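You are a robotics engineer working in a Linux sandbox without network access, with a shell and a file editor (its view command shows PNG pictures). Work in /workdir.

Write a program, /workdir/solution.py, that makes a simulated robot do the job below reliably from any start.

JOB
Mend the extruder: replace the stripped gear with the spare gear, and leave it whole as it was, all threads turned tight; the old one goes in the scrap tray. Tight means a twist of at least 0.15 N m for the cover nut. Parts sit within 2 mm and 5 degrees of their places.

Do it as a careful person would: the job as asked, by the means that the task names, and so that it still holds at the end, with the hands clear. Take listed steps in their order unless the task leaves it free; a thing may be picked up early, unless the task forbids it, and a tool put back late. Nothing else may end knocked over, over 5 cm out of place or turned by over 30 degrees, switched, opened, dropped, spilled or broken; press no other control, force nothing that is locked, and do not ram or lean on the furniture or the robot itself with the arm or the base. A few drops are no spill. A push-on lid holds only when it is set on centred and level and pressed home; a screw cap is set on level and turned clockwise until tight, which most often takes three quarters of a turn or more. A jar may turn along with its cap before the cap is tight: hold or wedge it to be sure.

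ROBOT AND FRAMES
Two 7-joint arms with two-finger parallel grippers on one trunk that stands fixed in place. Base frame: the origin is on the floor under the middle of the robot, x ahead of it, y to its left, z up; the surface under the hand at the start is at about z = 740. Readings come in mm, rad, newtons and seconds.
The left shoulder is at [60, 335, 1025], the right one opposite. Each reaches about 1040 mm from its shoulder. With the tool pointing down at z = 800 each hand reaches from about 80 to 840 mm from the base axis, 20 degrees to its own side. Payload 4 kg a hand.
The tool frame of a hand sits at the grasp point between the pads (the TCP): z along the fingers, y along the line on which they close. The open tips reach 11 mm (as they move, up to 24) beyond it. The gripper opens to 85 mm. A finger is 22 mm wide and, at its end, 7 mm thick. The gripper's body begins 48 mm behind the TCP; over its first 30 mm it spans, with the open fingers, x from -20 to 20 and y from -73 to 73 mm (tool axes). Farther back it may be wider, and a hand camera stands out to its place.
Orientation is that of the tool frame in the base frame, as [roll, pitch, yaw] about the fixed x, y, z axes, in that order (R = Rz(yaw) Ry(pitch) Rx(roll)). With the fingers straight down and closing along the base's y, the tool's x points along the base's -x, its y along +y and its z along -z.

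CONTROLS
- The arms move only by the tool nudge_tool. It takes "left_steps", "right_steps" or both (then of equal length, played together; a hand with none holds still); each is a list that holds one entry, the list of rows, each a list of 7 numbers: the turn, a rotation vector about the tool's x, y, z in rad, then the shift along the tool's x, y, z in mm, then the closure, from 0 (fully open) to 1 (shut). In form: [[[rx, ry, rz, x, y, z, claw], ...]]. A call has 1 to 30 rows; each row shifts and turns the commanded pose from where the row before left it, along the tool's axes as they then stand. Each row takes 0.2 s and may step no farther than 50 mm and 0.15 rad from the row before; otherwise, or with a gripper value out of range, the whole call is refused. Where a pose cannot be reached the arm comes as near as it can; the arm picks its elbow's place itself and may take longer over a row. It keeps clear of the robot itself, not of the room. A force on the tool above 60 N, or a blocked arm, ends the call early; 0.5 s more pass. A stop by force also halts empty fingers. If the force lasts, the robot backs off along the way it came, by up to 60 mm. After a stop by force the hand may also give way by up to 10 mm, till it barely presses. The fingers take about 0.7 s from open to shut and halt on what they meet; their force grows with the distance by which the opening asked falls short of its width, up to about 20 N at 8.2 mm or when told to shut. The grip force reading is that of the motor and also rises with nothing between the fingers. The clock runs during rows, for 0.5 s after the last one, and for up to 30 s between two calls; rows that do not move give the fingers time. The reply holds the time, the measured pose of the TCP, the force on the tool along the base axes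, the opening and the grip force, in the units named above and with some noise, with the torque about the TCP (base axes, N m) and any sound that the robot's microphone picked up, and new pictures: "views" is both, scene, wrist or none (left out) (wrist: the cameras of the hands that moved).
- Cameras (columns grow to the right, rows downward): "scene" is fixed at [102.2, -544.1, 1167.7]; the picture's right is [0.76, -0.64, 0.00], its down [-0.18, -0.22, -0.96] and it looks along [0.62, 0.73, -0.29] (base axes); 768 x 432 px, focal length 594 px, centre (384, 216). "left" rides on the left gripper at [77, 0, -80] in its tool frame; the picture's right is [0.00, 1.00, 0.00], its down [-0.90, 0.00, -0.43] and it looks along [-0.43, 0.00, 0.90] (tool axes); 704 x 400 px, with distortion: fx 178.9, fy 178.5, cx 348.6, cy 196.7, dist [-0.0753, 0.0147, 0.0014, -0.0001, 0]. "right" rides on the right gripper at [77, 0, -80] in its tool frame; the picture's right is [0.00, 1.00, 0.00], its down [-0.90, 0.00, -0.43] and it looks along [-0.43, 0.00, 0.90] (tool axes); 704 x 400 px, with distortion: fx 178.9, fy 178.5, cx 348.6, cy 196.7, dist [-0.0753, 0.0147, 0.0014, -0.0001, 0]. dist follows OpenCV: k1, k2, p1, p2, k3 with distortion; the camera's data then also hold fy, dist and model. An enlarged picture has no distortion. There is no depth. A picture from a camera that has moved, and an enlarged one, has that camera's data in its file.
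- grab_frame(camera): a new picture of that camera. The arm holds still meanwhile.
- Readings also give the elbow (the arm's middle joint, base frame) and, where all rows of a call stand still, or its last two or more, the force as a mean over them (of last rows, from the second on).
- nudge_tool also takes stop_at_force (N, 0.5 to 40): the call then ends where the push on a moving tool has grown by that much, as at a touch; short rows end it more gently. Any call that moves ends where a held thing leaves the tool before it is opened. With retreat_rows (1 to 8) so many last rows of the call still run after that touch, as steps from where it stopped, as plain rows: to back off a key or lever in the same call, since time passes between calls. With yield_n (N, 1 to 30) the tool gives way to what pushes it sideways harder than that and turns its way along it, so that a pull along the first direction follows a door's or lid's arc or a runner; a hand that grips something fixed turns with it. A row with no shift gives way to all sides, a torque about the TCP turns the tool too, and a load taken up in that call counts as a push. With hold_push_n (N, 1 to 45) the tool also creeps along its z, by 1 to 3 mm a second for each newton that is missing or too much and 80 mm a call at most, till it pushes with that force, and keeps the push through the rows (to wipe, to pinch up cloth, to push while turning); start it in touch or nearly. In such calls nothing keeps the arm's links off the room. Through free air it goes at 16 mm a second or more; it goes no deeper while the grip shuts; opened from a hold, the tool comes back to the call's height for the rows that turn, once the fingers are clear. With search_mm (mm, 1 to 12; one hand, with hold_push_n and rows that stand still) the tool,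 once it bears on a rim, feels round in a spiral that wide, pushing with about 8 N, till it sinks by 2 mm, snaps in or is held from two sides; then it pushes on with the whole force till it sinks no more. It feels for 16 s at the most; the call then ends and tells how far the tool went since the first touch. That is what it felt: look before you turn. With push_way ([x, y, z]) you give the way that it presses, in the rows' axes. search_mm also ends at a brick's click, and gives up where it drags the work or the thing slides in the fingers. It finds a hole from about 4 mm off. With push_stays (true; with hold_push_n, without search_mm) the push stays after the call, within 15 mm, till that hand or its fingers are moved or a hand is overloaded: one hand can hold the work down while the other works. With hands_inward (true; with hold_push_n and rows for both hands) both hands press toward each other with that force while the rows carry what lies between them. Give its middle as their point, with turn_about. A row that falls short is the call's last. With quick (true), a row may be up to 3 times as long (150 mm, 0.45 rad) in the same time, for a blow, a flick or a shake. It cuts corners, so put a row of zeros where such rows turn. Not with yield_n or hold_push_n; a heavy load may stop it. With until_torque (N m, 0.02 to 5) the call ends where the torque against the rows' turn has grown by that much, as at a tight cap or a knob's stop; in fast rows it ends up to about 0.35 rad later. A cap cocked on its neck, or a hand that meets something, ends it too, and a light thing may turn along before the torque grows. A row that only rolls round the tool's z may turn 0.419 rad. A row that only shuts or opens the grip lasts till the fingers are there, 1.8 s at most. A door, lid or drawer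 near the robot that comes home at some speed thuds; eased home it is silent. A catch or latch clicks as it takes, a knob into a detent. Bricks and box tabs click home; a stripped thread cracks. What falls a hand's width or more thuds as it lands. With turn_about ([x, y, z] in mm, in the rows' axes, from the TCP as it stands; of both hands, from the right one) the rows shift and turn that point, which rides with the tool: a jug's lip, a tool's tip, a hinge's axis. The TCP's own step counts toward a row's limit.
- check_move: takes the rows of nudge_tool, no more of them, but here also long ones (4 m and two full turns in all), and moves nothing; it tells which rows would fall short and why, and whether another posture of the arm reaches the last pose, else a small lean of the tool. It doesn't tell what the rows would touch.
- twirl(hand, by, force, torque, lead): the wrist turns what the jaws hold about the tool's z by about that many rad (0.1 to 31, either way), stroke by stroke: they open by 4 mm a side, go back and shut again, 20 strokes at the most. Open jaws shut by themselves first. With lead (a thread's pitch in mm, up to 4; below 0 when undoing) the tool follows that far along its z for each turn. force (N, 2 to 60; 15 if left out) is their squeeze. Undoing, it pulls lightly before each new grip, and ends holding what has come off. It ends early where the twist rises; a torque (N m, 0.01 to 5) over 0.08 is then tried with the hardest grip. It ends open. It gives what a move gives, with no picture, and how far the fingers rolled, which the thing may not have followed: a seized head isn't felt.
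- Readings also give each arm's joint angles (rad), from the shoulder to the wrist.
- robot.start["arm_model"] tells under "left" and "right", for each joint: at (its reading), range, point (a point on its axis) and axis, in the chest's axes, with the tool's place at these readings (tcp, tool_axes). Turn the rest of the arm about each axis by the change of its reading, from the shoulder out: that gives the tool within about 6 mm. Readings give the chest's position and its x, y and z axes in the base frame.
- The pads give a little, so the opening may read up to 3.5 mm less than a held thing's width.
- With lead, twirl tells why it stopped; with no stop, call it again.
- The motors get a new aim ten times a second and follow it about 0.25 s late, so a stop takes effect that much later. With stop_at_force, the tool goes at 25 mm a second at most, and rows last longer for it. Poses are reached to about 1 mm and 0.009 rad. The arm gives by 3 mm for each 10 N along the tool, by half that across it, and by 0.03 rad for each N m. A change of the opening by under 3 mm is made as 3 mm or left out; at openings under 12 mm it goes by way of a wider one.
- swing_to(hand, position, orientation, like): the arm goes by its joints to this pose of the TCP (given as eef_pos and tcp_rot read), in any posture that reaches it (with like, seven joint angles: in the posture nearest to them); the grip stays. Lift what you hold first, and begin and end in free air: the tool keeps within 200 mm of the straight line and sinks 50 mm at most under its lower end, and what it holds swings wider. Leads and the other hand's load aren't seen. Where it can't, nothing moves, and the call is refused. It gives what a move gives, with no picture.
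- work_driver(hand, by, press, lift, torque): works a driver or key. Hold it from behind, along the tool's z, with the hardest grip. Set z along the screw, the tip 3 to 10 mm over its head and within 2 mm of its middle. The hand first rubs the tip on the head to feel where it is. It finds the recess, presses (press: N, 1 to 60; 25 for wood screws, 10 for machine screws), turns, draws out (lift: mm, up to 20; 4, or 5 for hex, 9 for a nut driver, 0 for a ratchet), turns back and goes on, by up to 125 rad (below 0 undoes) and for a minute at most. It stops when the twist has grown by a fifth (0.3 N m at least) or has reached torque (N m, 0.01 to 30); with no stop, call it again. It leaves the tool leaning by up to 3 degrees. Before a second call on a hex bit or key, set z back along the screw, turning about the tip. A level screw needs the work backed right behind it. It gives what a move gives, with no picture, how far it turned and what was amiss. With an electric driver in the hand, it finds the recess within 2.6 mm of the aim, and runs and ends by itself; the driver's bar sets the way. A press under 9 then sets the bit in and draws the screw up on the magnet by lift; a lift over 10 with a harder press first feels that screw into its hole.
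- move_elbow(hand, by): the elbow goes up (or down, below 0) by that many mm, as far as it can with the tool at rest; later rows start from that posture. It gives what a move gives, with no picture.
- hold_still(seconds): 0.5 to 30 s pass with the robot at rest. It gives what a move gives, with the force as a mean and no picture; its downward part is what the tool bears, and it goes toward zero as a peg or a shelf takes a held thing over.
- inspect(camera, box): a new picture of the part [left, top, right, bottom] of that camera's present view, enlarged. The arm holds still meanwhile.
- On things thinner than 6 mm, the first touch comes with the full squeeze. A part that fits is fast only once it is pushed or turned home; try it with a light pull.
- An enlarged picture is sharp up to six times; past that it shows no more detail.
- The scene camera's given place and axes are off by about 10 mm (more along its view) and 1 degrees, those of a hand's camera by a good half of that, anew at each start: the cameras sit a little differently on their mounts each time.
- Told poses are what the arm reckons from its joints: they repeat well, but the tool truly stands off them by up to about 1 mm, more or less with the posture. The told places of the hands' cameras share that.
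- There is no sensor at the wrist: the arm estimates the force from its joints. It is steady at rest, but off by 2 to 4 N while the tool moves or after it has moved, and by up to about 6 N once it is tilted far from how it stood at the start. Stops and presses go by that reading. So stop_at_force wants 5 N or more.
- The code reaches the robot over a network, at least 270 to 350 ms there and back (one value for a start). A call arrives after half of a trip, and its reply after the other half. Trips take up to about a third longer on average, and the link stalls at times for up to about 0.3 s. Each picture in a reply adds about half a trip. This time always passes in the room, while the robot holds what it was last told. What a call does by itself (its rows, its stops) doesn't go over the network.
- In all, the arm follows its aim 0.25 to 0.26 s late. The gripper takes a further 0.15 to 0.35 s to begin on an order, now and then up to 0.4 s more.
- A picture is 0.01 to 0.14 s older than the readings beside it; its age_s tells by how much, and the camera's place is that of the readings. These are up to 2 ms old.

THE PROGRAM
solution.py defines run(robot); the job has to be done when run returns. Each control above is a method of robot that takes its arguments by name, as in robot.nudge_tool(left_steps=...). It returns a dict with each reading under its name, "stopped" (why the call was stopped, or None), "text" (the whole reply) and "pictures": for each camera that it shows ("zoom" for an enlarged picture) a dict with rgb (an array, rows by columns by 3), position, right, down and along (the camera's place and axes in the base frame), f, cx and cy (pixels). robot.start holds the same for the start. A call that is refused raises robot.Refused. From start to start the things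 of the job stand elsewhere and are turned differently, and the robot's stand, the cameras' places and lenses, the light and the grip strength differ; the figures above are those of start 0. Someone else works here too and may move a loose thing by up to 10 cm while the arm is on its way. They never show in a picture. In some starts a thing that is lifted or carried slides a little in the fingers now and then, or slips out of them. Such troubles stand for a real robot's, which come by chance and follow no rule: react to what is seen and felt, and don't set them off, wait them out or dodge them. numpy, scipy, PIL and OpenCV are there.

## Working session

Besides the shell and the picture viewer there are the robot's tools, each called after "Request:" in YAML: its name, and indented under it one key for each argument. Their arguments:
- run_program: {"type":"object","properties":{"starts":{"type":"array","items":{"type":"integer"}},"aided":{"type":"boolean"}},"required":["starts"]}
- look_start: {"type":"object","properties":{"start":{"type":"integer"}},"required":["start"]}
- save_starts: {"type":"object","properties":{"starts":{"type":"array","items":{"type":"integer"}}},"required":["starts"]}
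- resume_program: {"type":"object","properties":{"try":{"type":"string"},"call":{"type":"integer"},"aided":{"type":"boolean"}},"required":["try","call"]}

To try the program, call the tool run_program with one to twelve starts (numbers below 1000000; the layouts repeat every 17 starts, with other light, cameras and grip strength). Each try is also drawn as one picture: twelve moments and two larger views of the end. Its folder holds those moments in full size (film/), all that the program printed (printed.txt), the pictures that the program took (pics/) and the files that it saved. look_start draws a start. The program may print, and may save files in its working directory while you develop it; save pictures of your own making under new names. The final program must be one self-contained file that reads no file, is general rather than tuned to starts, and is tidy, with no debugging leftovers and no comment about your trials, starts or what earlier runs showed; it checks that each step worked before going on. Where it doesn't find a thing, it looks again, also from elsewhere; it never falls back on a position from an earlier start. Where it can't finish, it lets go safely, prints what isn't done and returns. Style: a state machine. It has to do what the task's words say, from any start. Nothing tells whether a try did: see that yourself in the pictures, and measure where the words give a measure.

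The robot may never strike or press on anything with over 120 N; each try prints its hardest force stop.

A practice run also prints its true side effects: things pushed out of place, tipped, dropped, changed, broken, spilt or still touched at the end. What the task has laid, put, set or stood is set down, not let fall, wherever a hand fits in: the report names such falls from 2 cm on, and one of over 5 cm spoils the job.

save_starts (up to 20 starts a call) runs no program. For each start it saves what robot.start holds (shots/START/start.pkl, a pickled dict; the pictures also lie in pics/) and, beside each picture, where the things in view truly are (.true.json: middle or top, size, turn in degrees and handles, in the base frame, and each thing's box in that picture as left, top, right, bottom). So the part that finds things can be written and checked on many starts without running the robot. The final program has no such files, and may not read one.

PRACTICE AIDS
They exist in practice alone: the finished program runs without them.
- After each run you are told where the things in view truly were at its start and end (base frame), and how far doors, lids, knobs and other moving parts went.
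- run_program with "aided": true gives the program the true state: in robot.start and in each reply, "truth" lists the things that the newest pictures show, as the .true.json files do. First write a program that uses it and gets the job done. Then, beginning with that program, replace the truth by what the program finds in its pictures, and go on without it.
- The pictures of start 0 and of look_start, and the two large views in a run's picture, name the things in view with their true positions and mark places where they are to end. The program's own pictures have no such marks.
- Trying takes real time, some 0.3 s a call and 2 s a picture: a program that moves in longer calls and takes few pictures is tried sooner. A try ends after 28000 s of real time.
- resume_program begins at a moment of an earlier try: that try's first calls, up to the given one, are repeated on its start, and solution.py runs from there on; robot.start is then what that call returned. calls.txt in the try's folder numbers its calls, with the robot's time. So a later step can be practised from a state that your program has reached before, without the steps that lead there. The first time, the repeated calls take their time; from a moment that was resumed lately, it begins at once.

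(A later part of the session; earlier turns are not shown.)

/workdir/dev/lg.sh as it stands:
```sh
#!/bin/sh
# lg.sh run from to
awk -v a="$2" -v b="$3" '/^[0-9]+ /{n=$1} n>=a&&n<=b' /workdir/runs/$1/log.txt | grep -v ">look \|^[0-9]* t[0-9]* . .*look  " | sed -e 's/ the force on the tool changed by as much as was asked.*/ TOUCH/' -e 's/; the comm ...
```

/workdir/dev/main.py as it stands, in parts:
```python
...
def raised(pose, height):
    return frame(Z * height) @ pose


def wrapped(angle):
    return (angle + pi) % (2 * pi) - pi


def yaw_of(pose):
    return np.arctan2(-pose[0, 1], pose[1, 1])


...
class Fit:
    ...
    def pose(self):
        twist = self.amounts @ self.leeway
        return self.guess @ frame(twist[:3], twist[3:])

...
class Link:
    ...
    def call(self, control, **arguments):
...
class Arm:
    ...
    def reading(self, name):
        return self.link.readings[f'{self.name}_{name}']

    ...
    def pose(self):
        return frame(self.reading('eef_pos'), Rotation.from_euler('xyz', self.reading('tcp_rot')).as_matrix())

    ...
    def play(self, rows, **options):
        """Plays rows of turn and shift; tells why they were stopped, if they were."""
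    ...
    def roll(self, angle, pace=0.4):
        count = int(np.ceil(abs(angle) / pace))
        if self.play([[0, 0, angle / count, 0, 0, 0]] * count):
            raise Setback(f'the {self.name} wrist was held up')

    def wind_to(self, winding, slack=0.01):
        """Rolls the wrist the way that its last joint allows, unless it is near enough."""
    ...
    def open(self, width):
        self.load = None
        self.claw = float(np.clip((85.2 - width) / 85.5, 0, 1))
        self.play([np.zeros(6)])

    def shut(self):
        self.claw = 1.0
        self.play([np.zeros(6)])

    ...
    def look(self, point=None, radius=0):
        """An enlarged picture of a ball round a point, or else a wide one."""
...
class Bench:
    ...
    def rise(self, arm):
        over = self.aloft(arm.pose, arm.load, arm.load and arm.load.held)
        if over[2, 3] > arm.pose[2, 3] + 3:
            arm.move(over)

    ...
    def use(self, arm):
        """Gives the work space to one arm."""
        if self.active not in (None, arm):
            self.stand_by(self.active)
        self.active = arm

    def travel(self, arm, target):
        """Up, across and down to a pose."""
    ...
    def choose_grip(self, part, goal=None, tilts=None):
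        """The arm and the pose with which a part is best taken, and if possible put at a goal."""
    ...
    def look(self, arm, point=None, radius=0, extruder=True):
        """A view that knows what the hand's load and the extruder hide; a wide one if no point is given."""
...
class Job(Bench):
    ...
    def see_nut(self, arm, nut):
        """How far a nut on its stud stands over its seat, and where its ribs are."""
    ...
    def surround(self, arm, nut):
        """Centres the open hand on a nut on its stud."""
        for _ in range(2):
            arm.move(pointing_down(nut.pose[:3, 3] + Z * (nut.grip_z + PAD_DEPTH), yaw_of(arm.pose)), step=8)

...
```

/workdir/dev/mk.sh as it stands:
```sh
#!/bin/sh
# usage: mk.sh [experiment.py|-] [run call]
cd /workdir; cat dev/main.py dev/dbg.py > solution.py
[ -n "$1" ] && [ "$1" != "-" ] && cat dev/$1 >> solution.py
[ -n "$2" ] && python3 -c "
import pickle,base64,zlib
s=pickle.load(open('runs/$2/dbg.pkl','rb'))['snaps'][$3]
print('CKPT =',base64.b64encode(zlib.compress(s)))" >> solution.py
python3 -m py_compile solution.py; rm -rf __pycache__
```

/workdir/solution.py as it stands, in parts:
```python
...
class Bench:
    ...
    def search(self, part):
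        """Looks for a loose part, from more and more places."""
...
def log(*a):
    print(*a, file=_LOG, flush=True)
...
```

```bash
cd /workdir && grep -n -i "twirl" runs/050_start112/log.txt | cut -c1-420 | tail -8; echo; sh dev/lg.sh 050_start112 335 365 230; echo; cat dev/dbg.py; ls dev/*.py | tr '\n' ' '
```

```text
99:118 t580 l unscrew>twirl_off>park>set_down>release>open  [432.2, 74.9, 766.6] y0.53 F [-1.4, 0.2, -0.9] Tz 0.02 w 38.9 0.0 J[0.13 0.88 -0.74 1.81 0.81 0.79 1.32]   
100:119 t582 l unscrew>twirl_off>park>set_down>release>move  [432.0, 74.3, 797.4] y0.53 F [-1.3, 0.6, -1.4] Tz -0.04 w 38.9 0.1 J[0.11 0.83 -0.78 1.79 0.76 0.85 1.35]   
251:262 t850 r screw_on>run_down>twirl {'by': 31.0, 'lead': 0.8, 'force': 20, 'torque': 0.2} [680.7, -22.1, 859.2] y0.68 F [-1.8, -1.2, 0.0] Tz -0.34 w 32.8 0.0 J[0.55 1.14 0.37 0.55 -0.34 1.49 -2.81]   fingers rolled: 17.628 | strokes: 6
257:267 t925 r screw_on>run_down>twirl {'by': 20.071111843077517, 'lead': 0.8, 'force': 20, 'torque': 0.2} [680.9, -21.6, 856.1] y0.68 F [-0.6, -1.4, -0.6] Tz -0.02 w 32.8 0.0 J[0.56 1.13 0.38 0.59 -0.34 1.45 -2.81]   fingers rolled: 15.708 | strokes: 6
263:272 t958 r screw_on>run_down>twirl {'by': 4.363111843077517, 'lead': 0.8, 'force': 20, 'torque': 0.2} [681.3, -21.8, 856.6] y2.60 F [-1.2, -1.6, 0.2] Tz -0.11 w 32.8 0.0 J[0.49 1.13 0.10 0.56 -0.09 1.45 -0.97]   fingers rolled: 4.363 | strokes: 3
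324:328 t1114 l screw_on>run_down>twirl {'by': 31.0, 'lead': 0.8, 'force': 20, 'torque': 0.2} [681.3, 68.8, 859.6] y-0.17 F [0.0, -0.3, -0.7] Tz 0.11 w 32.8 0.1 J[0.25 1.10 -0.51 0.72 0.45 1.39 2.73]   fingers rolled: 16.406 | strokes: 6
330:333 t1190 l screw_on>run_down>twirl {'by': 21.29311184307752, 'lead': 0.8, 'force': 20, 'torque': 0.2} [681.6, 68.5, 857.9] y-0.18 F [-0.2, 1.1, 0.4] Tz 0.13 w 32.8 0.0 J[0.25 1.10 -0.51 0.70 0.46 1.41 2.74]   fingers rolled: 15.708 | strokes: 6
336:338 t1225 l screw_on>run_down>twirl {'by': 5.585111843077518, 'lead': 0.8, 'force': 20, 'torque': 0.2} [680.5, 68.3, 856.1] y0.52 F [0.2, 0.1, -0.4] Tz 0.0 w 32.8 0.1 J[0.28 1.08 -0.38 0.72 0.35 1.38 2.08]   fingers rolled: 5.585 | strokes: 3

336 t1193 l run_down>surround>move  [681.6,68.5,856.8] y-0.18 F [0.7,0.4,0.0] T 0.11 w 32.8 0.0 J[0.25 1.11 -0.51 0.71 0.46 1.40 2.74]   
337 t1194 l run_down>surround>move  [680.4,69.2,856.7] y-0.18 F [-0.7,-0.5,0.3] T 0.14 w 32.8 0.1 J[0.25 1.10 -0.51 0.72 0.46 1.40 2.74]   
338 t1225 l run_down>twirl {'by': 5.585111843077518,'lead': 0.8,'force': 20,'torque': 0.2} [680.5,68.3,856.1] y0.52 F [0.2,0.1,-0.4] T 0.0 w 32.8 0.1 J[0.28 1.08 -0.38 0.72 0.35 1.38 2.08]   fingers rolled: 5.585 | strokes: 3
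      TRUTH cover nut [681.0,68.0,837.0] yaw 90.0 tilt 0
   340 FIT see_nut cover nut q0.80 [681.2  68.7 839.7] y90.0 l0.0 moved [ 0.2  0.1 -3.3] err [0.2 0.7 0.2] tyaw 90.0 ttilt 0.0
   NUT height -0.3 ribs -0.4
341 t1230 l tighten>wind_to>roll  [680.1,67.8,855.8] y-2.98 F [-0.8,0.0,-0.5] T 0.16 w 32.8 0.0 J[0.63 1.12 0.79 0.75 -0.69 1.46 -0.28]   
342 t1232 l tighten>surround>move  [681.0,68.9,857.0] y-2.99 F [-0.9,0.2,-0.8] T 0.03 w 32.8 0.0 J[0.63 1.12 0.78 0.75 -0.69 1.46 -0.28]   
343 t1233 l tighten>surround>move  [681.0,68.9,857.1] y-2.99 F [-0.9,0.2,-0.7] T 0.03 w 32.8 0.0 J[0.63 1.12 0.78 0.75 -0.69 1.46 -0.28]   
   345 FIT see_nut cover nut q0.80 [680.8  68.6 840.2] y90.0 l0.0 moved [-0.1  0.  -2.9] err [-0.2  0.6  0.7] tyaw 90.0 ttilt 0.0
   NUT height 0.1 ribs -0.5
346 t1236 l tighten>shut  [681.1,68.6,857.1] y-2.99 F [-1.0,-0.9,-0.5] T 0.07 w 21.6 25.7 J[0.63 1.12 0.78 0.75 -0.69 1.46 -0.28]   
347 t1238 l tighten>roll  [680.7,68.1,856.8] y1.46 F [-1.1,-0.5,0.3] T 0.11 w 22.0 26.1 J[0.30 1.08 -0.34 0.71 0.30 1.38 1.16]   
348 t1240 l tighten>open  [681.3,68.6,856.6] y1.46 F [-0.3,0.1,0.3] T -0.02 w 32.8 0.0 J[0.30 1.08 -0.34 0.71 0.30 1.38 1.16]   
349 t1242 l tighten>wind_to>roll  [681.1,67.8,856.5] y-2.98 F [-0.2,0.7,-0.7] T 0.03 w 32.8 0.2 J[0.68 1.17 1.02 0.74 -0.90 1.53 -0.23]   
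350 t1244 l tighten>surround>move  [681.8,70.3,858.3] y-2.98 F [-1.9,-1.0,-0.1] T -0.08 w 32.8 0.1 J[0.68 1.16 1.01 0.75 -0.90 1.52 -0.22]   
   MISS [0.9 1.7 1.6] stretch 690
351 t1246 l tighten>surround>move  [680.5,68.1,855.9] y-2.98 F [-0.6,0.5,-2.1] T 0.19 w 32.8 0.1 J[0.69 1.17 1.02 0.75 -0.89 1.52 -0.23]   
      TRUTH cover nut [681.0,69.0,837.0] yaw 62.0 tilt 0
      TRUTH cover nut [681.0,-21.0,837.0] yaw -116.0 tilt 0
   353 FIT see_nut cover nut q0.82 [680.7  68.9 839.6] y90.0 l0.0 moved [-0.3  0.3 -3.4] err [-0.3 -0.1  0.1] tyaw 62.0 ttilt 0.0
   NUT height -0.4 ribs 2.6
354 t1249 l tighten>shut  [680.4,68.4,855.1] y-2.98 F [-1.7,1.6,-0.5] T 0.16 w 21.6 25.9 J[0.69 1.17 1.02 0.75 -0.89 1.52 -0.23]   
355 t1252 l tighten>roll  [680.9,68.1,854.7] y1.47 F [0.8,0.7,-1.1] T 0.24 w 22.0 25.6 J[0.28 1.09 -0.40 0.72 0.37 1.38 1.12]   
356 t1253 l tighten>open  [680.9,67.9,855.9] y1.47 F [0.1,0.8,-2.2] T 0.02 w 32.4 0.1 J[0.28 1.09 -0.40 0.72 0.37 1.38 1.12]   
357 t1255 l tighten>wind_to>roll  [680.6,67.0,855.3] y-2.98 F [-1.1,1.1,-0.4] T 0.08 w 32.4 0.1 J[0.67 1.16 0.95 0.75 -0.84 1.51 -0.24]   
358 t1256 l tighten>surround>move  [680.5,69.0,857.2] y-2.98 F [-0.5,0.2,-0.7] T 0.02 w 32.4 0.0 J[0.67 1.15 0.95 0.76 -0.84 1.50 -0.23]   
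359 t1258 l tighten>surround>move  [681.1,69.3,855.5] y-2.99 F [-1.4,1.6,-0.4] T 0.0 w 32.4 0.1 J[0.66 1.16 0.95 0.74 -0.84 1.52 -0.24]   
      TRUTH cover nut [681.0,68.0,837.0] yaw 60.0 tilt 0
   361 FIT see_nut cover nut q0.82 [681.1  68.7 839.9] y90.0 l0.0 moved [ 0.2  0.2 -3.2] err [0.1 0.7 0.4] tyaw 60.0 ttilt 0.0
   NUT height -0.2 ribs 0.2
362 t1261 l rise>move  [681.6,69.2,883.9] y-2.98 F [-1.0,0.5,-1.6] T 0.05 w 32.4 0.1 J[0.64 1.13 0.94 0.68 -0.82 1.57 -0.26]   
=== STATE screw_on after call 362
=== STATE withdraw after call 362
363 t1264 l stand_by>wind_to>roll  [681.4,69.0,885.1] y0.49 F [-2.0,1.5,-0.7] T 0.05 w 32.4 0.0 J[0.17 1.18 -0.97 0.64 0.86 1.57 1.96]   
364 t1266 l stand_by>move  [388.8,297.9,1019.9] y0.51 F [-0.4,1.3,0.8] T 0.02 w 32.4 0.1 J[-0.98 0.48 -1.54 1.83 0.50 1.33 1.96]   
365 t1271 l stand_by>unwind {'position': [390.0,300.0,1020.0],'like': [-0.2,0.1,-0.3,1.84,0.03,1.2,2.52],'orientation': [-3.141592653589793,0.0,-2.641592653589793]} [390.1,300.3,1020.1] y0.50 F [-1.2,0.0,-0.9] T -0.08 w 32.4 0.0 J



# ------------------------------------------------------------------ debugging
import sys, time, pickle, traceback
np.set_printoptions(precision=1, suppress=True, linewidth=200)
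_LOG = open('log.txt', 'w'); _N = [0]; _TRUTH = {}; _VIEWS = []
def log(*a):
    print(*a, file=_LOG, flush=True)
def pstr(p):
    return 'None' if p is None else '%s y%.1f l%.1f' % (p[:3, 3].round(1), np.degrees(yaw_of(p)), np.degrees(lean_of(p)))
def _stack():
    f = sys._getframe(2); out = []
    while f:
        n = f.f_code.co_name
        if n == 'run': break
        if not n.startswith(('_', '<')) and n not in ('play', 'call', 'state', 'experiment') and n not in out[-1:]: out.append(n)
        f = f.f_back
    return '>'.join(out[::-1])
_call0 = Link.call
def _call(self, control, **k):
    _N[0] += 1
    r = _call0(self, control, **k)
    h = k.get('hand') or k.get('camera') or ('left' if 'left_steps' in k else 'right' if 'right_steps' in k else None)
    if control in ('inspect', 'grab_frame'):
        for t in r.get('truth') or []:
            if 'centre' in t and any(n in t['name'] for n in ('nut', 'gear', 'cover', 'tray')) and 'stand' not in t['name']:
                key = (t['name'], tuple(np.round(t['centre'], 0)), round(t['yaw']), round(t['tilt']))
                if key not in _TRUTH:
                    _TRUTH[key] = 1
                    log('      TRUTH', t['name'], t['centre'], 'yaw', t['yaw'], 'tilt', t['tilt'])
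        self.truth = r.get('truth') or []
    elif h:
        opts = {a: b for a, b in k.items() if not a.endswith('steps') and a != 'hand'}
        log('%d t%.0f %s %s %s' % (_N[0], r['clock'], h[0], _stack(), opts or ''), r[h + '_eef_pos'], 'y%.2f' % wrapped(r[h + '_tcp_rot'][2] + pi), 'F', r[h + '_contact_force'], 'Tz', r[h + '_ft_torque'][2], 'w', r[h + '_width'], r[h + '_gripper_force'], 'J[%s]' % ' '.join('%.2f' % q for q in r[h + '_joint angles']), 'SHORT' * ('out of reach' in r['text']), r['stopped'] or '',
            ' | '.join(l for l in r['text'].split('\n') if not l.startswith(('left_', 'right_', 'chest', 'clock')))[:260] if control == 'twirl' or 'search_mm' in k or 'sound' in r['text'] or 'heard' in r['text'] else '')
    return r
Link.call = _call
_look0 = Arm.look
def _look(self, *a, **k):
    v = _look0(self, *a, **k); v.n = _N[0]; v.truth = self.link.truth; v.hand = self.name
    _VIEWS.append(dict(n=v.n, tool=v.tool, mount=self.mount, width=v.width, f=v.focal, c=v.centre, hand=self.name, where=_stack(), truth=v.truth, site=self.site,
                       load=self.load and (self.load.name, self.load.held)))
    return v
Arm.look = _look
_fit0 = fit_part; _HELD = []
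def fit_part(views, part, guess, leeway):
    f = _fit0(views, part, guess, leeway)
    if 'fit_anyhow' in _stack() or _stack().endswith('examine>fit_freely'): return f
    if _stack().endswith('fit_held'):
        _HELD.append((views, part, guess, leeway, f))
        if len(_HELD) == 12:
            _logfit(*_HELD[0], 'steady'); _logfit(*max(_HELD[1:], key=lambda h: h[4].quality), 'slid'); _HELD.clear()
        return f
    return _logfit(views, part, guess, leeway, f, _stack().split('>')[-1])
_any0 = fit_anyhow
def fit_anyhow(view, part, point, depth):
    fits = _any0(view, part, point, depth); f = max(fits, key=lambda f: f.quality); _logfit([view], part, f.guess, f.leeway, f, 'anyhow'); return fits
_ex0 = Bench.examine
def _ex(self, part, point):
    ok = _ex0(self, part, point); log('   EXAMINE', part.name, ok, pstr(part.pose), 'up %.2f' % part.pose[2, 2] if ok else ''); return ok
Bench.examine = _ex
_sn0 = Job.see_nut
def _sn(self, arm, nut):
    h, r = _sn0(self, arm, nut); log('   NUT height %.1f ribs %.1f' % (h, np.degrees(r) / 12)); return h, r
Job.see_nut = _sn
def _logfit(views, part, guess, leeway, f, where):
    p = f.pose
    v = views[-1]; names = {'cover': 'extruder cover', 'extruder': 'extruder cover'}
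    c = [t for t in v.truth if t['name'] == names.get(part.name, part.name) and 'centre' in t]
    err = ''
    if c:
        t = min(c, key=lambda t: norm(np.array(t['centre']) - p[:3, 3]))
        dz = {'cover nut': 2.5, 'scrap tray': 9, 'extruder': 14.5}.get(part.name, 0)
        err = 'err %s tyaw %.1f ttilt %.1f' % ((p[:3, 3] - t['centre'] - Z * dz).round(1), t['yaw'], t['tilt'])
    log('   %d FIT %s %s q%.2f' % (v.n, where, part.name, f.quality), pstr(p), 'moved', (p[:3, 3] - guess[:3, 3]).round(1), err)
    for d in _VIEWS:
        if d['n'] == v.n: d.setdefault('fits', []).append((part.name, guess, leeway, p, f.quality))
    return f
_spots0 = Plan.spots
def _spots(self, view, part, *a):
    s = _spots0(self, view, part, *a); log('   %d SPOTS' % view.n, part.name, [p[:2, 3].round().astype(int).tolist() for p in s]); return s
Plan.spots = _spots
_init0 = Setback.__init__
def _init(self, m): log('!!! SETBACK', m); Exception.__init__(self, m)
Setback.__init__ = _init
_move0 = Arm.move
def _move(self, target, *a, **k):
    try:
        _move0(self, target, *a, **k)
    finally:
        miss = (self.pose - target)[:3, 3]
        if norm(miss) > 2.5: log('   MISS', miss.round(1), 'stretch %.0f' % self.stretch(target))
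Arm.move = _move
CKPT = None
_SNAPS = {}
def _snap(job, name):
    plain = lambda o, skip=(): {k: v for k, v in o.__dict__.items() if k not in skip}
    ix = lambda p: None if p is None else job.parts.index(p)
    return pickle.dumps(dict(state=name, n=_N[0], site=job.site, table_z=job.table_z, active=job.active and job.active.name,
        bare=np.packbits(job.plan.bare), backdrop=np.uint8(job.plan.backdrop.clip(0, 255)), parts=[plain(p) for p in job.parts],
        arms=[dict(claw=a.claw, cramped=a.cramped, site=a.site, mount=a.mount, load=ix(a.load), lens={k: v for k, v in a.lens.items() if k != 'rgb'}) for a in job.arms]))
def _restore(robot, snap):
    import types
    s = pickle.loads(snap); start = dict(robot.start)
    start['pictures'] = {n: dict(a['lens'], rgb=np.zeros((400, 704, 3), np.uint8)) for n, a in zip(('left', 'right'), s['arms'])}
    if 'left_eef_pos' not in start: start.update(robot.hold_still(seconds=0.5), pictures=start['pictures'])
    job = Job(types.SimpleNamespace(start=start)); job.link.robot = robot
    job.site, job.table_z = s['site'], s['table_z']
    job.plan.bare = np.unpackbits(s['bare'])[:job.plan.bare.size].reshape(job.plan.SHAPE) > 0; job.plan.backdrop = s['backdrop'].astype(float)
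    for p, d in zip(sorted(job.parts, key=lambda p: p.name), sorted(s['parts'], key=lambda d: d['name'])): p.__dict__.update(d)
    for a, d in zip(job.arms, s['arms']):
        a.cramped = d.get('cramped', False)
        a.claw, a.site, a.mount, a.load = d['claw'], d['site'], d['mount'], None if d['load'] is None else job.parts[d['load']]
        if a.name == s['active']: job.active = a
    _N[0] = s['n']
    return job, s['state']
def _watch(job, name):
    fn = getattr(job, name)
    def state():
        job.next = name; _SNAPS[_N[0]] = _snap(job, name); log('=== STATE', name, 'after call', _N[0])
        job.next = fn(); return job.next
    setattr(job, name, state)
_rec0 = Job.recover
def recover(self):
    if any(p.lost for p in self.parts): _SNAPS[_N[0]] = _snap(self, getattr(self, 'next', 'unscrew')); log('=== RECOVER after call', _N[0])
    _rec0(self)
Job.recover = recover
def experiment(job, state):
    job.run(state)
def run(robot):
    t = time.process_time()
    if CKPT:
        import base64, zlib
        job, state = _restore(robot, zlib.decompress(base64.b64decode(CKPT)))
    else:
        job, state = Job(robot), 'survey'
    for name in ('survey', 'unscrew', 'lift_cover', 'scrap_gear', 'fit_gear', 'fit_cover', 'screw_on', 'withdraw'):
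        _watch(job, name)
    try:
        experiment(job, state)
    except Exception:
        log(traceback.format_exc()); print(traceback.format_exc()[-700:])
    _SNAPS[_N[0]] = _snap(job, 'end')
    pickle.dump(dict(views=_VIEWS, snaps=_SNAPS, bare=np.packbits(job.plan.bare), backdrop=np.uint8(job.plan.backdrop.clip(0, 255))), open('dbg.pkl', 'wb'))
    print('clock', job.link.readings['clock'], 'calls', _N[0], 'pics', len(_VIEWS), 'cpu %.0f' % (time.process_time() - t))
dev/a.py dev/b.py dev/base.py dev/c.py dev/collect1.py dev/d.py dev/dbg.py dev/drops.py dev/ds.py dev/e.py dev/ed.py dev/eng.py dev/fake.py dev/fing.py dev/jr.py dev/main.py dev/main_v1.py dev/main_v2.py dev/main_v3.py dev/main_v4.py dev/main_v5.py dev/main_v6.py dev/main_v7.py dev/main_v8.py dev/main_v9.py dev/margins.py dev/mont.py dev/ov.py dev/p3.py dev/p4.py dev/p5.py dev/patch1.py dev/patch2.py dev/t1.py dev/t10.py dev/t11.py dev/t12.py dev/t13.py dev/t14.py dev/t15.py dev/t16.py dev/t17.py dev/t18.py dev/t2.py dev/t3.py dev/t4.py dev/t5.py dev/t6.py dev/t7.py dev/t8.py dev/t9.py dev/unused.py dev/x1.py dev/x2.py dev/x3.py dev/x4.py dev/x5.py dev/x6.py dev/x7.py 
```

```bash
cd /workdir && for d in runs/04[5-8]_*; do g=$(grep "tighten>roll" $d/log.txt | sed -E 's/.* w [0-9.]+ ([0-9.]+) J.*/\1/' | sort -n | head -1); echo "$g $d $(tail -1 $d/calls.txt)"; done | sort -n | head -5
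cat > dev/x8.py <<'EOF'

def experiment(job, state):
    link = job.link
    def angle(arm, nut):
        v = arm.look(nut.pose[:3, 3], 36)
        c = [t for t in v.truth if t['name'] == 'cover nut' and norm(np.array(t['centre'])[:2] - nut.pose[:2, 3]) < 10]
        return c[0]['yaw'] if c else None
    def tz(arm):
        link.call('hold_still', seconds=1.0)
        return arm.reading('ft_torque')[2]
    for nut in job.nuts:
        arm, tool = job.choose_grip(nut, tilts=(0.0,))
        job.use(arm); job.rise(arm); arm.open(nut.opening); job.travel(arm, raised(tool, 30))
        job.see_nut(arm, nut)
        arm.wind_to(2.4 + 0.9 * arm.side); job.surround(arm, nut)
        free = []
        for _ in range(5):
            arm.roll(0.02); free.append(tz(arm))
        a0 = angle(arm, nut)
        arm.shut(); base = tz(arm)
        print(arm.name, 'open', free, 'shut', base, 'grip', arm.reading('gripper_force'), 'nut', a0)
        out = []
        for k in range(16):
            arm.roll(0.02); t = tz(arm)
            out.append((round(t - base, 2), angle(arm, nut)))
        print('  ', out)
        arm.open(32); print('   opened', tz(arm), angle(arm, nut)); job.rise(arm)
EOF
```

```text
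20.3 runs/045_start70 365 1230.0 s swing_to
20.6 runs/048_start110 371 1296.9 s swing_to
22.2 runs/048_start100 351 1241.6 s swing_to
22.3 runs/047_start96 373 1292.1 s swing_to
22.4 runs/046_start87 348 1250.2 s swing_to
```

```bash
cd /workdir && sh dev/mk.sh x8.py 045_start70 365 && tail -c 300 solution.py | head -c 100; echo; grep -c . solution.py
```

```text
9tZ8k73XLW6ZbW+HXycKgcv8mV1H678ef2Hx8fb5kca7GtLj5n+25Cyp7Zd2bbOn51esace7uHPbvPOeUhSWoLi7Iv92o73NKwQe
1541
```

Request:
resume_program:
  try: "045_start70"
  call: 365
  aided: true

```text
start 70: the program ran to its end; ended at 1449 s after 180 calls; force stops 0; side effects: none; picture: runs/051_start70/film.png
truly, at the start (base frame, mm): spare gear middle [706.0, -243.0, 759.0], turned 172.0 degrees; extruder cover middle [631.0, -126.0, 825.0], turned -90.0 degrees; cover nut middle [631.0, -81.0, 837.0], turned -90.0 degrees; cover nut middle [631.0, -171.0, 837.0], turned -90.0 degrees; stripped gear middle [631.0, -136.0, 808.0], turned -84.0 degrees; scrap tray top [631.0, 89.0, 744.0], turned 90.0 degrees; yellow fuse middle [605.0, -424.0, 756.0], turned -90.0 degrees; scrap tray middle [631.0, 89.0, 749.0], turned -90.0 degrees; red fuse middle [605.0, -469.0, 756.0], turned -90.0 degrees; blue motor driver middle [657.0, -424.0, 759.0], turned -90.0 degrees; gold motor driver middle [657.0, -469.0, 759.0], turned -90.0 degrees; wireless module middle [605.0, -514.0, 754.0], turned -90.0 degrees; blue motor driver middle [657.0, -514.0, 759.0], turned -90.0 degrees; blue motor driver middle [657.0, -559.0, 759.0], turned -90.0 degrees
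truly, at the end (base frame, mm): spare gear middle [631.0, -136.0, 808.0], turned 156.0 degrees; extruder cover middle [631.0, -126.0, 825.0], turned -90.0 degrees; cover nut middle [631.0, -81.0, 837.0], turned -114.0 degrees; cover nut middle [631.0, -171.0, 837.0], turned -114.0 degrees; stripped gear middle [631.0, 90.0, 763.0], turned -50.0 degrees; scrap tray top [631.0, 89.0, 744.0], turned 90.0 degrees; scrap tray middle [631.0, 89.0, 749.0], turned -90.0 degrees; extruder leaflet middle [894.0, -135.0, 873.0], turned -93.0 degrees; blue motor driver middle [657.0, -424.0, 759.0], turned -90.0 degrees; yellow fuse middle [605.0, -424.0, 756.0], turned -90.0 degrees; gold motor driver middle [657.0, -469.0, 759.0], turned -90.0 degrees; red fuse middle [605.0, -469.0, 756.0], turned -90.0 degrees
right open [-0.24, -0.18, -0.18, -0.2, -0.22] shut -0.24 grip 21.3 nut -112.0
   [(0.02, -112.0), (0.05, -112.0), (0.0, -112.0), (0.02, -112.0), (0.02, -112.0), (0.0, -112.0), (0.09, -112.0), (-0.03, -112.0), (0.01, -113.0), (-0.01, -113.0), (-0.04, -113.0), (-0.1, -113.0), (-0.12, -114.0), (-0.09, -114.0), (0.01, -114.0), (0.08, -114.0)]
   opened -0.25 -114.0
right open [-0.18, -0.14, -0.15, -0.09, -0.1] shut -0.16 grip 21.0 nut -112.0
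   [(-0.01, -112.0), (-0.01, -112.0), (0.01, -112.0), (-0.01, -112.0), (-0.07, -112.0), (0.02, -112.0), (-0.02, -112.0), (0.05, -112.0), (-0.04, -113.0), (-0.1, -113.0), (-0.14, -113.0), (-0.11, -113.0), (-0.15, -114.0), (-0.08, -114.0), (-0.03, -114.0), (-0.04, -114.0)]
   opened -0.26 -114.0
clock 1448.9 calls 545 pics 38 cpu 1
```

```bash
cd /workdir && grep -l "until_torque" dev/*.py runs/*/solution.py | head -20; ls; ls runs | head -30 | tr '\n' ' '; echo; python3 - <<'EOF'
import glob,re,pickle
import numpy as np
rows=[]
for d in sorted(glob.glob('runs/04[5-8]_*')):
    L=open(d+'/log.txt').read().split('\n')
    for i,l in enumerate(L):
        if 'tighten>roll' in l:
            pre=L[i-1]; post=L[i+1]
            g=lambda s:float(re.search(r'Tz (\S+)',s).group(1))
            f=float(re.search(r' w \S+ (\S+) J',l).group(1))
            rows.append((f,g(l)-g(pre),g(l)-g(post),g(l)))
r=np.array(rows)
print(len(r))
for lo,hi in ((20,23),(23,26),(26,29),(29,33),(33,50)):
    s=r[(r[:,0]>=lo)&(r[:,0]<hi)]
    if len(s): print(lo,hi,len(s),'mean F %.1f'%s[:,0].mean(),'roll-shut %.3f±%.3f'%(s[:,1].mean(),s[:,1].std()),'roll-open %.3f±%.3f'%(s[:,2].mean(),s[:,2].std()))
EOF
```

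```text
dev/main_v1.py
dev/main_v2.py
dev/x1.py
runs/010_start0/solution.py
runs/015_start0/solution.py
runs/015_start1/solution.py
runs/015_start4/solution.py
runs/016_start0/solution.py
runs/016_start1/solution.py
runs/016_start12/solution.py
runs/016_start16/solution.py
runs/016_start2/solution.py
runs/016_start3/solution.py
runs/016_start4/solution.py
runs/016_start6/solution.py
runs/016_start7/solution.py
runs/016_start8/solution.py
runs/017_start0/solution.py
runs/017_start3/solution.py
runs/017_start4/solution.py
dev
pics
runs
shots
solution.py
start0
002_start0 003_start0 004_start0 005_start0 006_start0 007_start0 008_start0 009_start0 010_start0 011_start0 012_start0 013_start1 013_start10 013_start12 013_start13 013_start16 013_start2 013_start3 013_start4 013_start5 013_start6 013_start7 013_start8 014_start1 015_start0 015_start1 015_start4 016_start0 016_start1 016_start12 
254
20 23 23 mean F 21.7 roll-shut 0.138±0.130 roll-open 0.100±0.082
23 26 20 mean F 24.1 roll-shut 0.152±0.110 roll-open 0.102±0.110
26 29 16 mean F 27.2 roll-shut 0.114±0.123 roll-open 0.104±0.085
29 33 35 mean F 30.6 roll-shut 0.136±0.148 roll-open 0.088±0.131
33 50 160 mean F 38.5 roll-shut 0.197±0.140 roll-open 0.183±0.116
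```

```bash
cd /workdir && cat dev/x1.py; for d in runs/0{0,1}*_start*; do if grep -q -i "twist" $d/printed.txt $d/log.txt 2>/dev/null; then echo == $d; grep -h -i "twist" $d/printed.txt $d/log.txt 2>/dev/null | cut -c1-330 | head -4; fi; done | head -70
```

```text
def experiment(job, state):
    arm = job.arms[1]; nut = job.nuts[0]; job.active = arm; arm.load = None
    def yaw():
        r = job.link.call('grab_frame', camera=arm.name)
        return min((t for t in r['truth'] if t['name'] == 'cover nut' and 'centre' in t), key=lambda t: norm(np.array(t['centre']) - arm.pose[:3, 3]))['yaw']
    def T():
        job.link.call('hold_still', seconds=1.0); return arm.reading('ft_torque')[2]
    def undo(to):
        y = yaw(); arm.open(32); arm.wind_to(2.0); job.surround(arm, nut, 0); arm.shut(); arm.roll(-np.radians(to - y), pace=.2)
    arm.open(32)
    for thr in (0.15, 0.2, 0.25, 0.3, 0.15, 0.2, 0.25, 0.3):
        undo(-70); arm.roll(.1, pace=.04); y0 = yaw(); h0 = yaw_of(arm.pose); t0 = T()
        s = arm.roll(1.2, pace=0.0401, until_torque=thr); t1 = arm.reading('ft_torque')[2]
        print('thr', thr, 'nut', y0, yaw(), 'hand %.0f' % np.degrees(wrapped(yaw_of(arm.pose) - h0)), bool(s), 'T', t0, t1, T(), 'w', arm.reading('width'), arm.reading('gripper_force'))
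    undo(-70); arm.open(32)
    for f in (2, 4, 7, 10, 14, 18):
        s = arm.twirl(0.8, force=f); print('force', f, yaw(), s)
== runs/008_start0
twirl t 876.4 [631.1, -21.7, 854.1] [3.14, -0.007, -0.37] F [0.0, 0.0, -1.2] T [-0.05, 0.08, 0.16] w 32.3 0.1 j7 -0.827 stop the twist at the wrist rose to the torque asked for
   |fingers rolled: 3.875 | strokes: 4 | stopped: the twist at the wrist rose to the torque asked for
== runs/017_start0
245 t924 r state>screw_on>run_down>twirl {'by': 5.51067057010021, 'lead': 0.8, 'force': 20, 'torque': 0.2} [631.4, -21.9, 857.2] y3.10 F [-0.8, 0.1, -1.7] Tz 0.14 w 32.6 0.1 the twist at the wrist rose to the torque asked for fingers rolled: 4.485 | strokes: 4 | stopped: the twist at the wrist rose to the torque asked for
318 t1218 l state>screw_on>run_down>twirl {'by': 7.395803167651249, 'lead': 0.8, 'force': 20, 'torque': 0.2} [630.8, 68.8, 856.4] y0.55 F [0.5, -1.3, 1.1] Tz -0.02 w 32.6 0.0 the twist at the wrist rose to the torque asked for fingers rolled: 5.934 | strokes: 4 | stopped: the twist at the wrist rose to the torque asked for
== runs/017_start3
265 t942 r state>screw_on>run_down>twirl {'by': 17.819377465389458, 'lead': 0.8, 'force': 20, 'torque': 0.2} [680.6, -121.0, 858.1] y2.34 F [-0.5, -0.5, -0.9] Tz -0.01 w 33.6 0.0 the twist at the wrist rose to the torque asked for fingers rolled: 2.094 | strokes: 3 | stopped: the twist at the wrist rose to the torque asked for
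== runs/017_start7
254 t969 l state>screw_on>run_down>twirl {'by': 9.696136616594147, 'lead': 0.8, 'force': 20, 'torque': 0.2} [581.3, 30.0, 857.4] y0.85 F [-1.0, 0.9, -0.1] Tz -0.05 w 32.9 0.0 the twist at the wrist rose to the torque asked for fingers rolled: 8.308 | strokes: 6 | stopped: the twist at the wrist rose to the torque asked for
305 t1074 l state>screw_on>run_down>twirl {'by': 4.804729559402105, 'lead': 0.8, 'force': 20, 'torque': 0.2} [580.0, 29.6, 856.6] y2.83 F [0.1, 0.2, -0.8] Tz -0.08 w 32.9 0.1 the twist at the wrist rose to the torque asked for fingers rolled: 0.035 | strokes: 2 | stopped: the twist at the wrist rose to the torque asked for
```

```bash
cd /workdir && for d in runs/00*_start0 runs/01[0-2]_start0; do echo "== $d $(wc -l < $d/printed.txt) $(wc -l < $d/solution.py) $(tail -1 $d/calls.txt)"; done; grep -h "twirl" runs/04[5-8]*/log.txt | grep "run_down>twirl" | sed -E 's/.*J\[[^]]*\]//' | sed -E 's/[0-9.]+/N/g' | sort | uniq -c
```

```text
== runs/002_start0 37 63 25 28.2 s inspect
== runs/003_start0 28 68 29 97.4 s inspect
== runs/004_start0 19 62 36 235.6 s inspect
== runs/005_start0 36 85 63 471.5 s inspect
== runs/006_start0 40 79 88 504.5 s nudge_tool
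== runs/007_start0 54 103 135 559.2 s inspect
== runs/008_start0 61 97 182 877.8 s inspect
== runs/009_start0 31 68 214 1069.2 s grab_frame
== runs/010_start0 26 77 288 1080.7 s grab_frame
== runs/011_start0 12 83 278 1028.1 s grab_frame
== runs/012_start0 21 83 270 1025.3 s nudge_tool
    288    fingers rolled: N | strokes: N
```

```bash
cd /workdir && for d in runs/009_start0 runs/010_start0 runs/011_start0 runs/012_start0; do echo "== $d"; cut -c1-260 $d/printed.txt; done; for d in runs/*/; do if grep -q "^thr " $d/printed.txt 2>/dev/null; then echo == $d; cat $d/printed.txt | cut -c1-200; fi; done
```

```text
== runs/009_start0
 t 894.7 [631.8, -21.0, 859.5] [-3.133, 0.008, -2.616] F [-0.1, -0.2, -1.8] T [0.02, 0.11, 0.02] w 33.7 0.1 j7 -2.876 stop None
free t 896.2 [631.9, -21.0, 859.6] [-3.133, 0.008, -2.616] F [-0.1, 0.0, -1.6] T [-0.02, 0.12, 0.02] w 33.7 0.0 j7 -2.876 stop None
shut t 899.1 [632.0, -21.3, 859.7] [-3.133, 0.008, -2.616] F [0.6, -1.4, -1.5] T [0.01, 0.16, -0.04] w 22.1 19.5 j7 -2.876 stop None
turn t 901.9 [632.1, -21.3, 859.7] [-3.133, 0.011, -2.627] F [0.6, 0.1, -1.8] T [-0.04, 0.12, 0.14] w 22.1 19.8 j7 -2.885 stop None
turn t 904.8 [632.1, -21.3, 859.7] [-3.133, 0.01, -2.649] F [0.0, -0.5, -1.9] T [-0.11, 0.19, 0.06] w 22.1 19.4 j7 -2.906 stop None
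turn t 907.5 [632.0, -21.3, 859.7] [-3.131, 0.012, -2.667] F [2.4, -1.6, -1.9] T [-0.06, 0.19, 0.12] w 22.1 20.2 j7 -2.923 stop None
turn t 910.4 [632.0, -21.4, 859.6] [-3.135, 0.009, -2.693] F [2.0, -1.8, -1.4] T [-0.1, 0.14, 0.17] w 22.1 20.1 j7 -2.946 stop None
turn t 913.1 [631.9, -21.5, 859.6] [-3.135, 0.01, -2.714] F [-0.4, -1.0, -1.2] T [-0.04, 0.07, 0.13] w 22.1 19.5 j7 -2.965 stop None
turn t 915.7 [632.0, -21.4, 859.6] [-3.133, 0.01, -2.73] F [0.0, -0.8, -1.0] T [0.05, 0.08, 0.13] w 22.1 19.4 j7 -2.981 stop None
turn t 918.6 [631.9, -21.4, 859.6] [-3.131, 0.012, -2.747] F [2.6, -1.5, -1.0] T [0.07, 0.12, 0.08] w 22.1 19.9 j7 -2.997 stop None
turn t 921.2 [631.9, -21.5, 859.6] [-3.131, 0.011, -2.768] F [1.8, -2.8, -1.2] T [0.16, 0.05, 0.1] w 21.8 19.9 j7 -3.018 stop None
   nut [([631.0, -22.0, 837.0], -129.0)]
open t 924.6 [632.0, -21.1, 859.5] [-3.133, 0.011, -2.768] F [-0.2, -1.2, -1.3] T [0.11, -0.04, 0.15] w 32.6 0.1 j7 -3.018 stop None
twirl 0.25 t 953.5 [631.7, -22.2, 859.8] [-3.128, -0.014, -0.539] F [0.4, -0.7, -2.4] T [0.08, 0.17, -0.04] w 32.6 0.0 j7 -0.981 stop None
   |fingers rolled: 3.002 | strokes: 3
   nut [([631.0, -22.0, 837.0], -130.0)]
twirl 0.30 t 975.4 [631.5, -22.2, 859.7] [-3.121, 0.003, -1.442] F [0.0, -0.6, -1.5] T [0.12, 0.15, 0.09] w 33.3 0.1 j7 -1.798 stop None
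   |fingers rolled: 3.002 | strokes: 3
   nut [([631.0, -22.0, 837.0], -132.0)]
twirl 0.40 t 995.2 [631.6, -21.7, 860.0] [-3.133, 0.019, -2.348] F [-0.4, -0.2, -1.9] T [0.03, -0.01, 0.15] w 33.3 0.0 j7 -2.621 stop None
   |fingers rolled: 3.002 | strokes: 2
   nut [([631.0, -22.0, 837.0], -133.0)]
twirl 0.55 t 1019.6 [631.1, -22.5, 860.0] [-3.131, 0.021, -2.21] F [0.2, 0.3, -1.6] T [-0.1, 0.23, 0.16] w 34.0 0.1 j7 -2.492 stop None
   |fingers rolled: 3.002 | strokes: 3
   nut [([631.0, -22.0, 837.0], -133.0)]
twirl 0.80 t 1044.8 [631.2, -21.8, 860.6] [-3.131, 0.016, -2.07] F [0.5, -0.1, -1.0] T [-0.04, 0.26, 0.1] w 33.7 0.1 j7 -2.37 stop None
   |fingers rolled: 3.002 | strokes: 3
   nut [([631.0, -22.0, 837.0], -134.0)]
twirl 1.20 t 1068.9 [631.1, -22.0, 861.0] [-3.131, 0.011, -1.929] F [-0.4, -0.9, -2.4] T [-0.03, 0.14, 0.17] w 32.6 0.1 j7 -2.244 stop None
   |fingers rolled: 3.002 | strokes: 3
   nut [([631.0, -22.0, 837.0], -135.0)]
== runs/010_start0
   nut [([631.0, -22.0, 837.0], -129.0)]
 t 896.2 [631.2, -21.8, 855.2] [-3.134, 0.008, -2.616] F [0.3, -0.1, -0.6] T [-0.07, 0.2, 0.15] w 33.7 0.2 j7 -2.873 stop None
 t 900.8 [631.5, -21.7, 855.5] [3.14, -0.012, 0.389] F [-0.2, 0.3, -1.0] T [-0.11, 0.2, 0.08] w 33.7 0.0 j7 -0.457 stop None
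claw t 901.9 [631.4, -21.7, 855.5] [3.14, -0.012, 0.389] F [-0.2, 0.3, -1.1] T [-0.11, 0.19, 0.09] w 33.7 0.1 j7 -0.457 stop None
0.62 T [0.03, 0.14, 0.14, -0.03, 0.04, 0.1, 0.09, 0.08, 0.03, 0.09, 0.04, 0.11] mean 0.072 w 33.7
   nut [([631.0, -22.0, 837.0], -129.0)]
claw t 921.4 [630.9, -21.8, 854.9] [-3.136, -0.012, -0.335] F [-0.8, -1.1, -1.0] T [-0.14, 0.07, 0.16] w 22.1 19.7 j7 -1.136 stop None
1.0 T [0.28, 0.19, 0.32, 0.31, 0.22, 0.28, 0.21, 0.14, 0.11, 0.28, 0.2, 0.23] mean 0.231 w 22.1
   nut [([631.0, -22.0, 837.0], -131.0)]
claw t 940.5 [631.1, -21.6, 855.4] [-3.133, -0.009, -1.053] F [0.0, -0.5, -1.1] T [-0.05, 0.15, 0.09] w 32.3 0.1 j7 -1.799 stop None
0.62 T [-0.04, 0.11, 0.15, 0.05, 0.04, 0.01, 0.04, 0.06, 0.17, 0.13, -0.02, 0.04] mean 0.062 w 32.3
   nut [([631.0, -22.0, 837.0], -131.0)]
until 0.62 0.1 turned 0.155 T 0.05 0.08 stopped in row 7 (right hand): the torque grew by the amount
until 0.62 0.15 turned 0.599 T 0.08 0.19 
until 0.62 0.2 turned 0.597 T 0.06 -0.03 
until 0.62 0.25 turned 0.597 T 0.09 -0.06 
until 0.62 0.3 turned 0.607 T -0.04 0.1 
until 0.62 0.4 turned 0.597 T 0.08 0.09 
   nut [([631.0, -22.0, 837.0], -131.0)]
until 1.0 0.1 turned 0.237 T 0.09 0.03 stopped in row 10 (right hand): the torque grew by the amoun
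until 1.0 0.15 turned 0.183 T 0.05 0.15 stopped in row 7 (right hand): the torque grew by the amount
until 1.0 0.2 turned 0.368 T 0.14 0.11 stopped in row 13 (right hand): the torque grew by the amoun
until 1.0 0.25 turned 0.596 T 0.23 0.29 
until 1.0 0.3 turned 0.598 T 0.15 0.22 
until 1.0 0.4 turned 0.595 T 0.17 0.16 
   nut [([631.0, -21.0, 837.0], -135.0)]
== runs/011_start0
pull [(855.0, -1.6), (855.0, -5.8), (855.0, -9.7), (855.0, -11.9), (855.0, -14.2), (855.1, -16.7), (855.1, -17.1), (855.1, -17.3), (855.2, -16.8), (855.2, -17.7), (855.3, -17.0)]
 t 916.5 [630.4, -21.5, 872.6] [3.135, -0.014, 0.387] F [-0.4, 0.1, -2.3] T [0.03, 0.18, 0.05] w 32.6 0.1 j7 -0.45 stop None
speed 0.05 T 0.07 0.07 yaw [-129.0]
speed 0.05 T 0.01 0.01 yaw [-129.0]
speed 0.15 T -0.04 0.08 yaw [-129.0]
speed 0.15 T 0.03 0.03 yaw [-129.0]
speed 0.3 T 0.1 0.04 yaw [-129.0]
speed 0.3 T 0.1 0.04 yaw [-129.0]
speed 0.41 T 0.15 0.14 yaw [-129.0]
speed 0.41 T 0.14 0.19 yaw [-129.0]
loosen [(28, 0.09, [-129.0]), (34, -0.01, [-129.0]), (40, 0.13, [-129.0]), (46, 0.14, [-129.0]), (51, 0.13, [-129.0]), (57, 0.16, [-129.0]), (63, 0.03, [-129.0]), (68, 0.06, [-129.0])]
tighten [(63, 0.1, [-129.0]), (57, 0.11, [-129.0]), (51, 0.1, [-129.0]), (45, 0.27, [-129.0]), (40, -0.01, [-129.0]), (34, 0.07, [-129.0]), (28, 0.09, [-129.0]), (23, 0.04, [-129.0]), (17, 0.1, [-129.0]), (11, 0.03, [-129.0]), (5, 0.02, [-129.0]), (0, 0.18, [-
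== runs/012_start0
speed 0.05 T 0.05 0.04 yaw [-130.0] 855.0
speed 0.05 T 0.26 0.06 yaw [-131.0] 855.4
speed 0.15 T 0.2 0.05 yaw [-132.0] 854.7
speed 0.15 T 0.07 0.08 yaw [-132.0] 855.3
speed 0.3 T 0.16 0.07 yaw [-135.0] 854.4
speed 0.3 T 0.09 0.01 yaw [-138.0] 855.0
speed 0.41 T 0.15 0.04 yaw [-138.0] 855.5
speed 0.41 T 0.06 0.11 yaw [-138.0] 854.4
loosen [(28, -0.16, [-138.0]), (34, 0.12, [-138.0]), (40, 0.01, [-138.0]), (45, 0.0, [-137.0]), (51, 0.08, [-137.0]), (57, 0.1, [-137.0]), (63, -0.04, [-137.0])]
tighten [(57, 0.26, [-137.0]), (52, 0.21, [-137.0]), (46, 0.26, [-137.0]), (40, 0.25, [-137.0]), (34, 0.03, [-137.0]), (29, 0.2, [-137.0]), (23, 0.25, [-137.0]), (17, 0.15, [-138.0]), (11, 0.09, [-138.0]), (6, 0.13, [-138.0]), (0, 0.22, [-138.0]), (-6, 0.23, [
pull 855.0 [2.4, 1.7, -11.1] 22.1 None
   |right joints allow a turn about the tool's z of: [2.618, -4.189]
pull 855.0 [4.9, 3.7, -19.3] 22.1 None
   |right joints allow a turn about the tool's z of: [2.269, -4.189]
pull 855.0 [8.7, 5.1, -20.4] 22.1 None
   |right joints allow a turn about the tool's z of: [2.269, -4.189]
pull 855.1 [12.9, 6.1, -21.4] 22.1 None
   |right joints allow a turn about the tool's z of: [2.269, -4.189]
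855.6
855.3
877.9
== runs/019_start3/
thr 0.15 nut -76.0 -100.0 hand -26 True T 0.17 0.11 0.25 w 21.6 41.5
thr 0.2 nut -75.0 -95.0 hand -20 True T 0.05 0.16 0.28 w 21.6 41.3
thr 0.25 nut -75.0 -107.0 hand -32 True T 0.09 0.06 0.17 w 22.1 41.3
thr 0.3 nut -75.0 -84.0 hand -10 True T 0.0 0.19 0.22 w 21.6 42.1
thr 0.15 nut -76.0 -98.0 hand -22 True T 0.2 -0.07 0.07 w 21.6 41.8
thr 0.2 nut -75.0 -88.0 hand -13 True T -0.07 0.0 0.04 w 22.1 41.8
thr 0.25 nut -76.0 -116.0 hand -47 True T 0.24 0.09 0.29 w 21.6 42.1
thr 0.3 nut -88.0 -96.0 hand -8 True T 0.04 0.1 0.23 w 21.6 42.2
force 2 -115.0 None
force 4 -122.0 None
force 7 -123.0 None
force 10 -123.0 it turns too hard, or the strokes slip, at about 0.43 N m
force 14 -124.0 it turns too hard, or the strokes slip, at about 0.38 N m
force 18 -124.0 it turns too hard, or the strokes slip, at about 0.43 N m
clock 1242.7 calls 380 pics 0 cpu 1
```

```bash
cd /workdir && cat > dev/x9.py <<'EOF'

def experiment(job, state):
    link = job.link
    def angle(arm, nut):
        v = arm.look(nut.pose[:3, 3], 36)
        c = [t for t in v.truth if t['name'] == 'cover nut' and norm(np.array(t['centre'])[:2] - nut.pose[:2, 3]) < 10]
        return c[0]['yaw'] if c else None
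    nut = job.nuts[0]
    arm, tool = job.choose_grip(nut, tilts=(0.0,))
    job.use(arm); job.rise(arm); arm.open(nut.opening); job.travel(arm, raised(tool, 30))
    job.see_nut(arm, nut)
    def reset(shut):
        arm.open(32); arm.wind_to(2.4 + 0.9 * arm.side); job.surround(arm, nut)
        if shut: arm.shut()
    data = dict(sweeps=[], stops=[])
    for rep in range(3):
        for shut in (0, 1):
            reset(shut); rows = []
            for k in range(24):
                arm.roll(0.065)
                rows.append((yaw_of(arm.pose), arm.reading('ft_torque')[2], arm.reading('width'), arm.reading('gripper_force')))
            a = angle(arm, nut)
            data['sweeps'].append((shut, rows, a))
            print('shut' if shut else 'open', 'mean %.3f' % np.mean([r[1] for r in rows]), 'nut', a)
    for thr in (0.1, 0.15, 0.2, 0.25, 0.3, 0.35, 0.4):
        out = []
        for shut in (0, 1):
            hits = []
            for rep in range(3):
                reset(shut); y0 = yaw_of(arm.pose)
                s = arm.play([[0, 0, 0.1, 0, 0, 0]] * 16, until_torque=thr)
                hits.append(round(-wrapped(yaw_of(arm.pose) - y0), 2) if s else None)
            out.append(hits)
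        print('until', thr, 'open', out[0], 'shut', out[1], 'nut', angle(arm, nut))
        data['stops'].append((thr, out))
    pickle.dump(data, open('torque.pkl', 'wb'))
    arm.open(32); job.rise(arm)
EOF
sed -i 's/round(-wrapped(yaw_of(arm.pose) - y0), 2)/round(float(-wrapped(yaw_of(arm.pose) - y0)), 2)/' dev/x9.py
sh dev/mk.sh x9.py 045_start70 365
```

```text
(no output)
```

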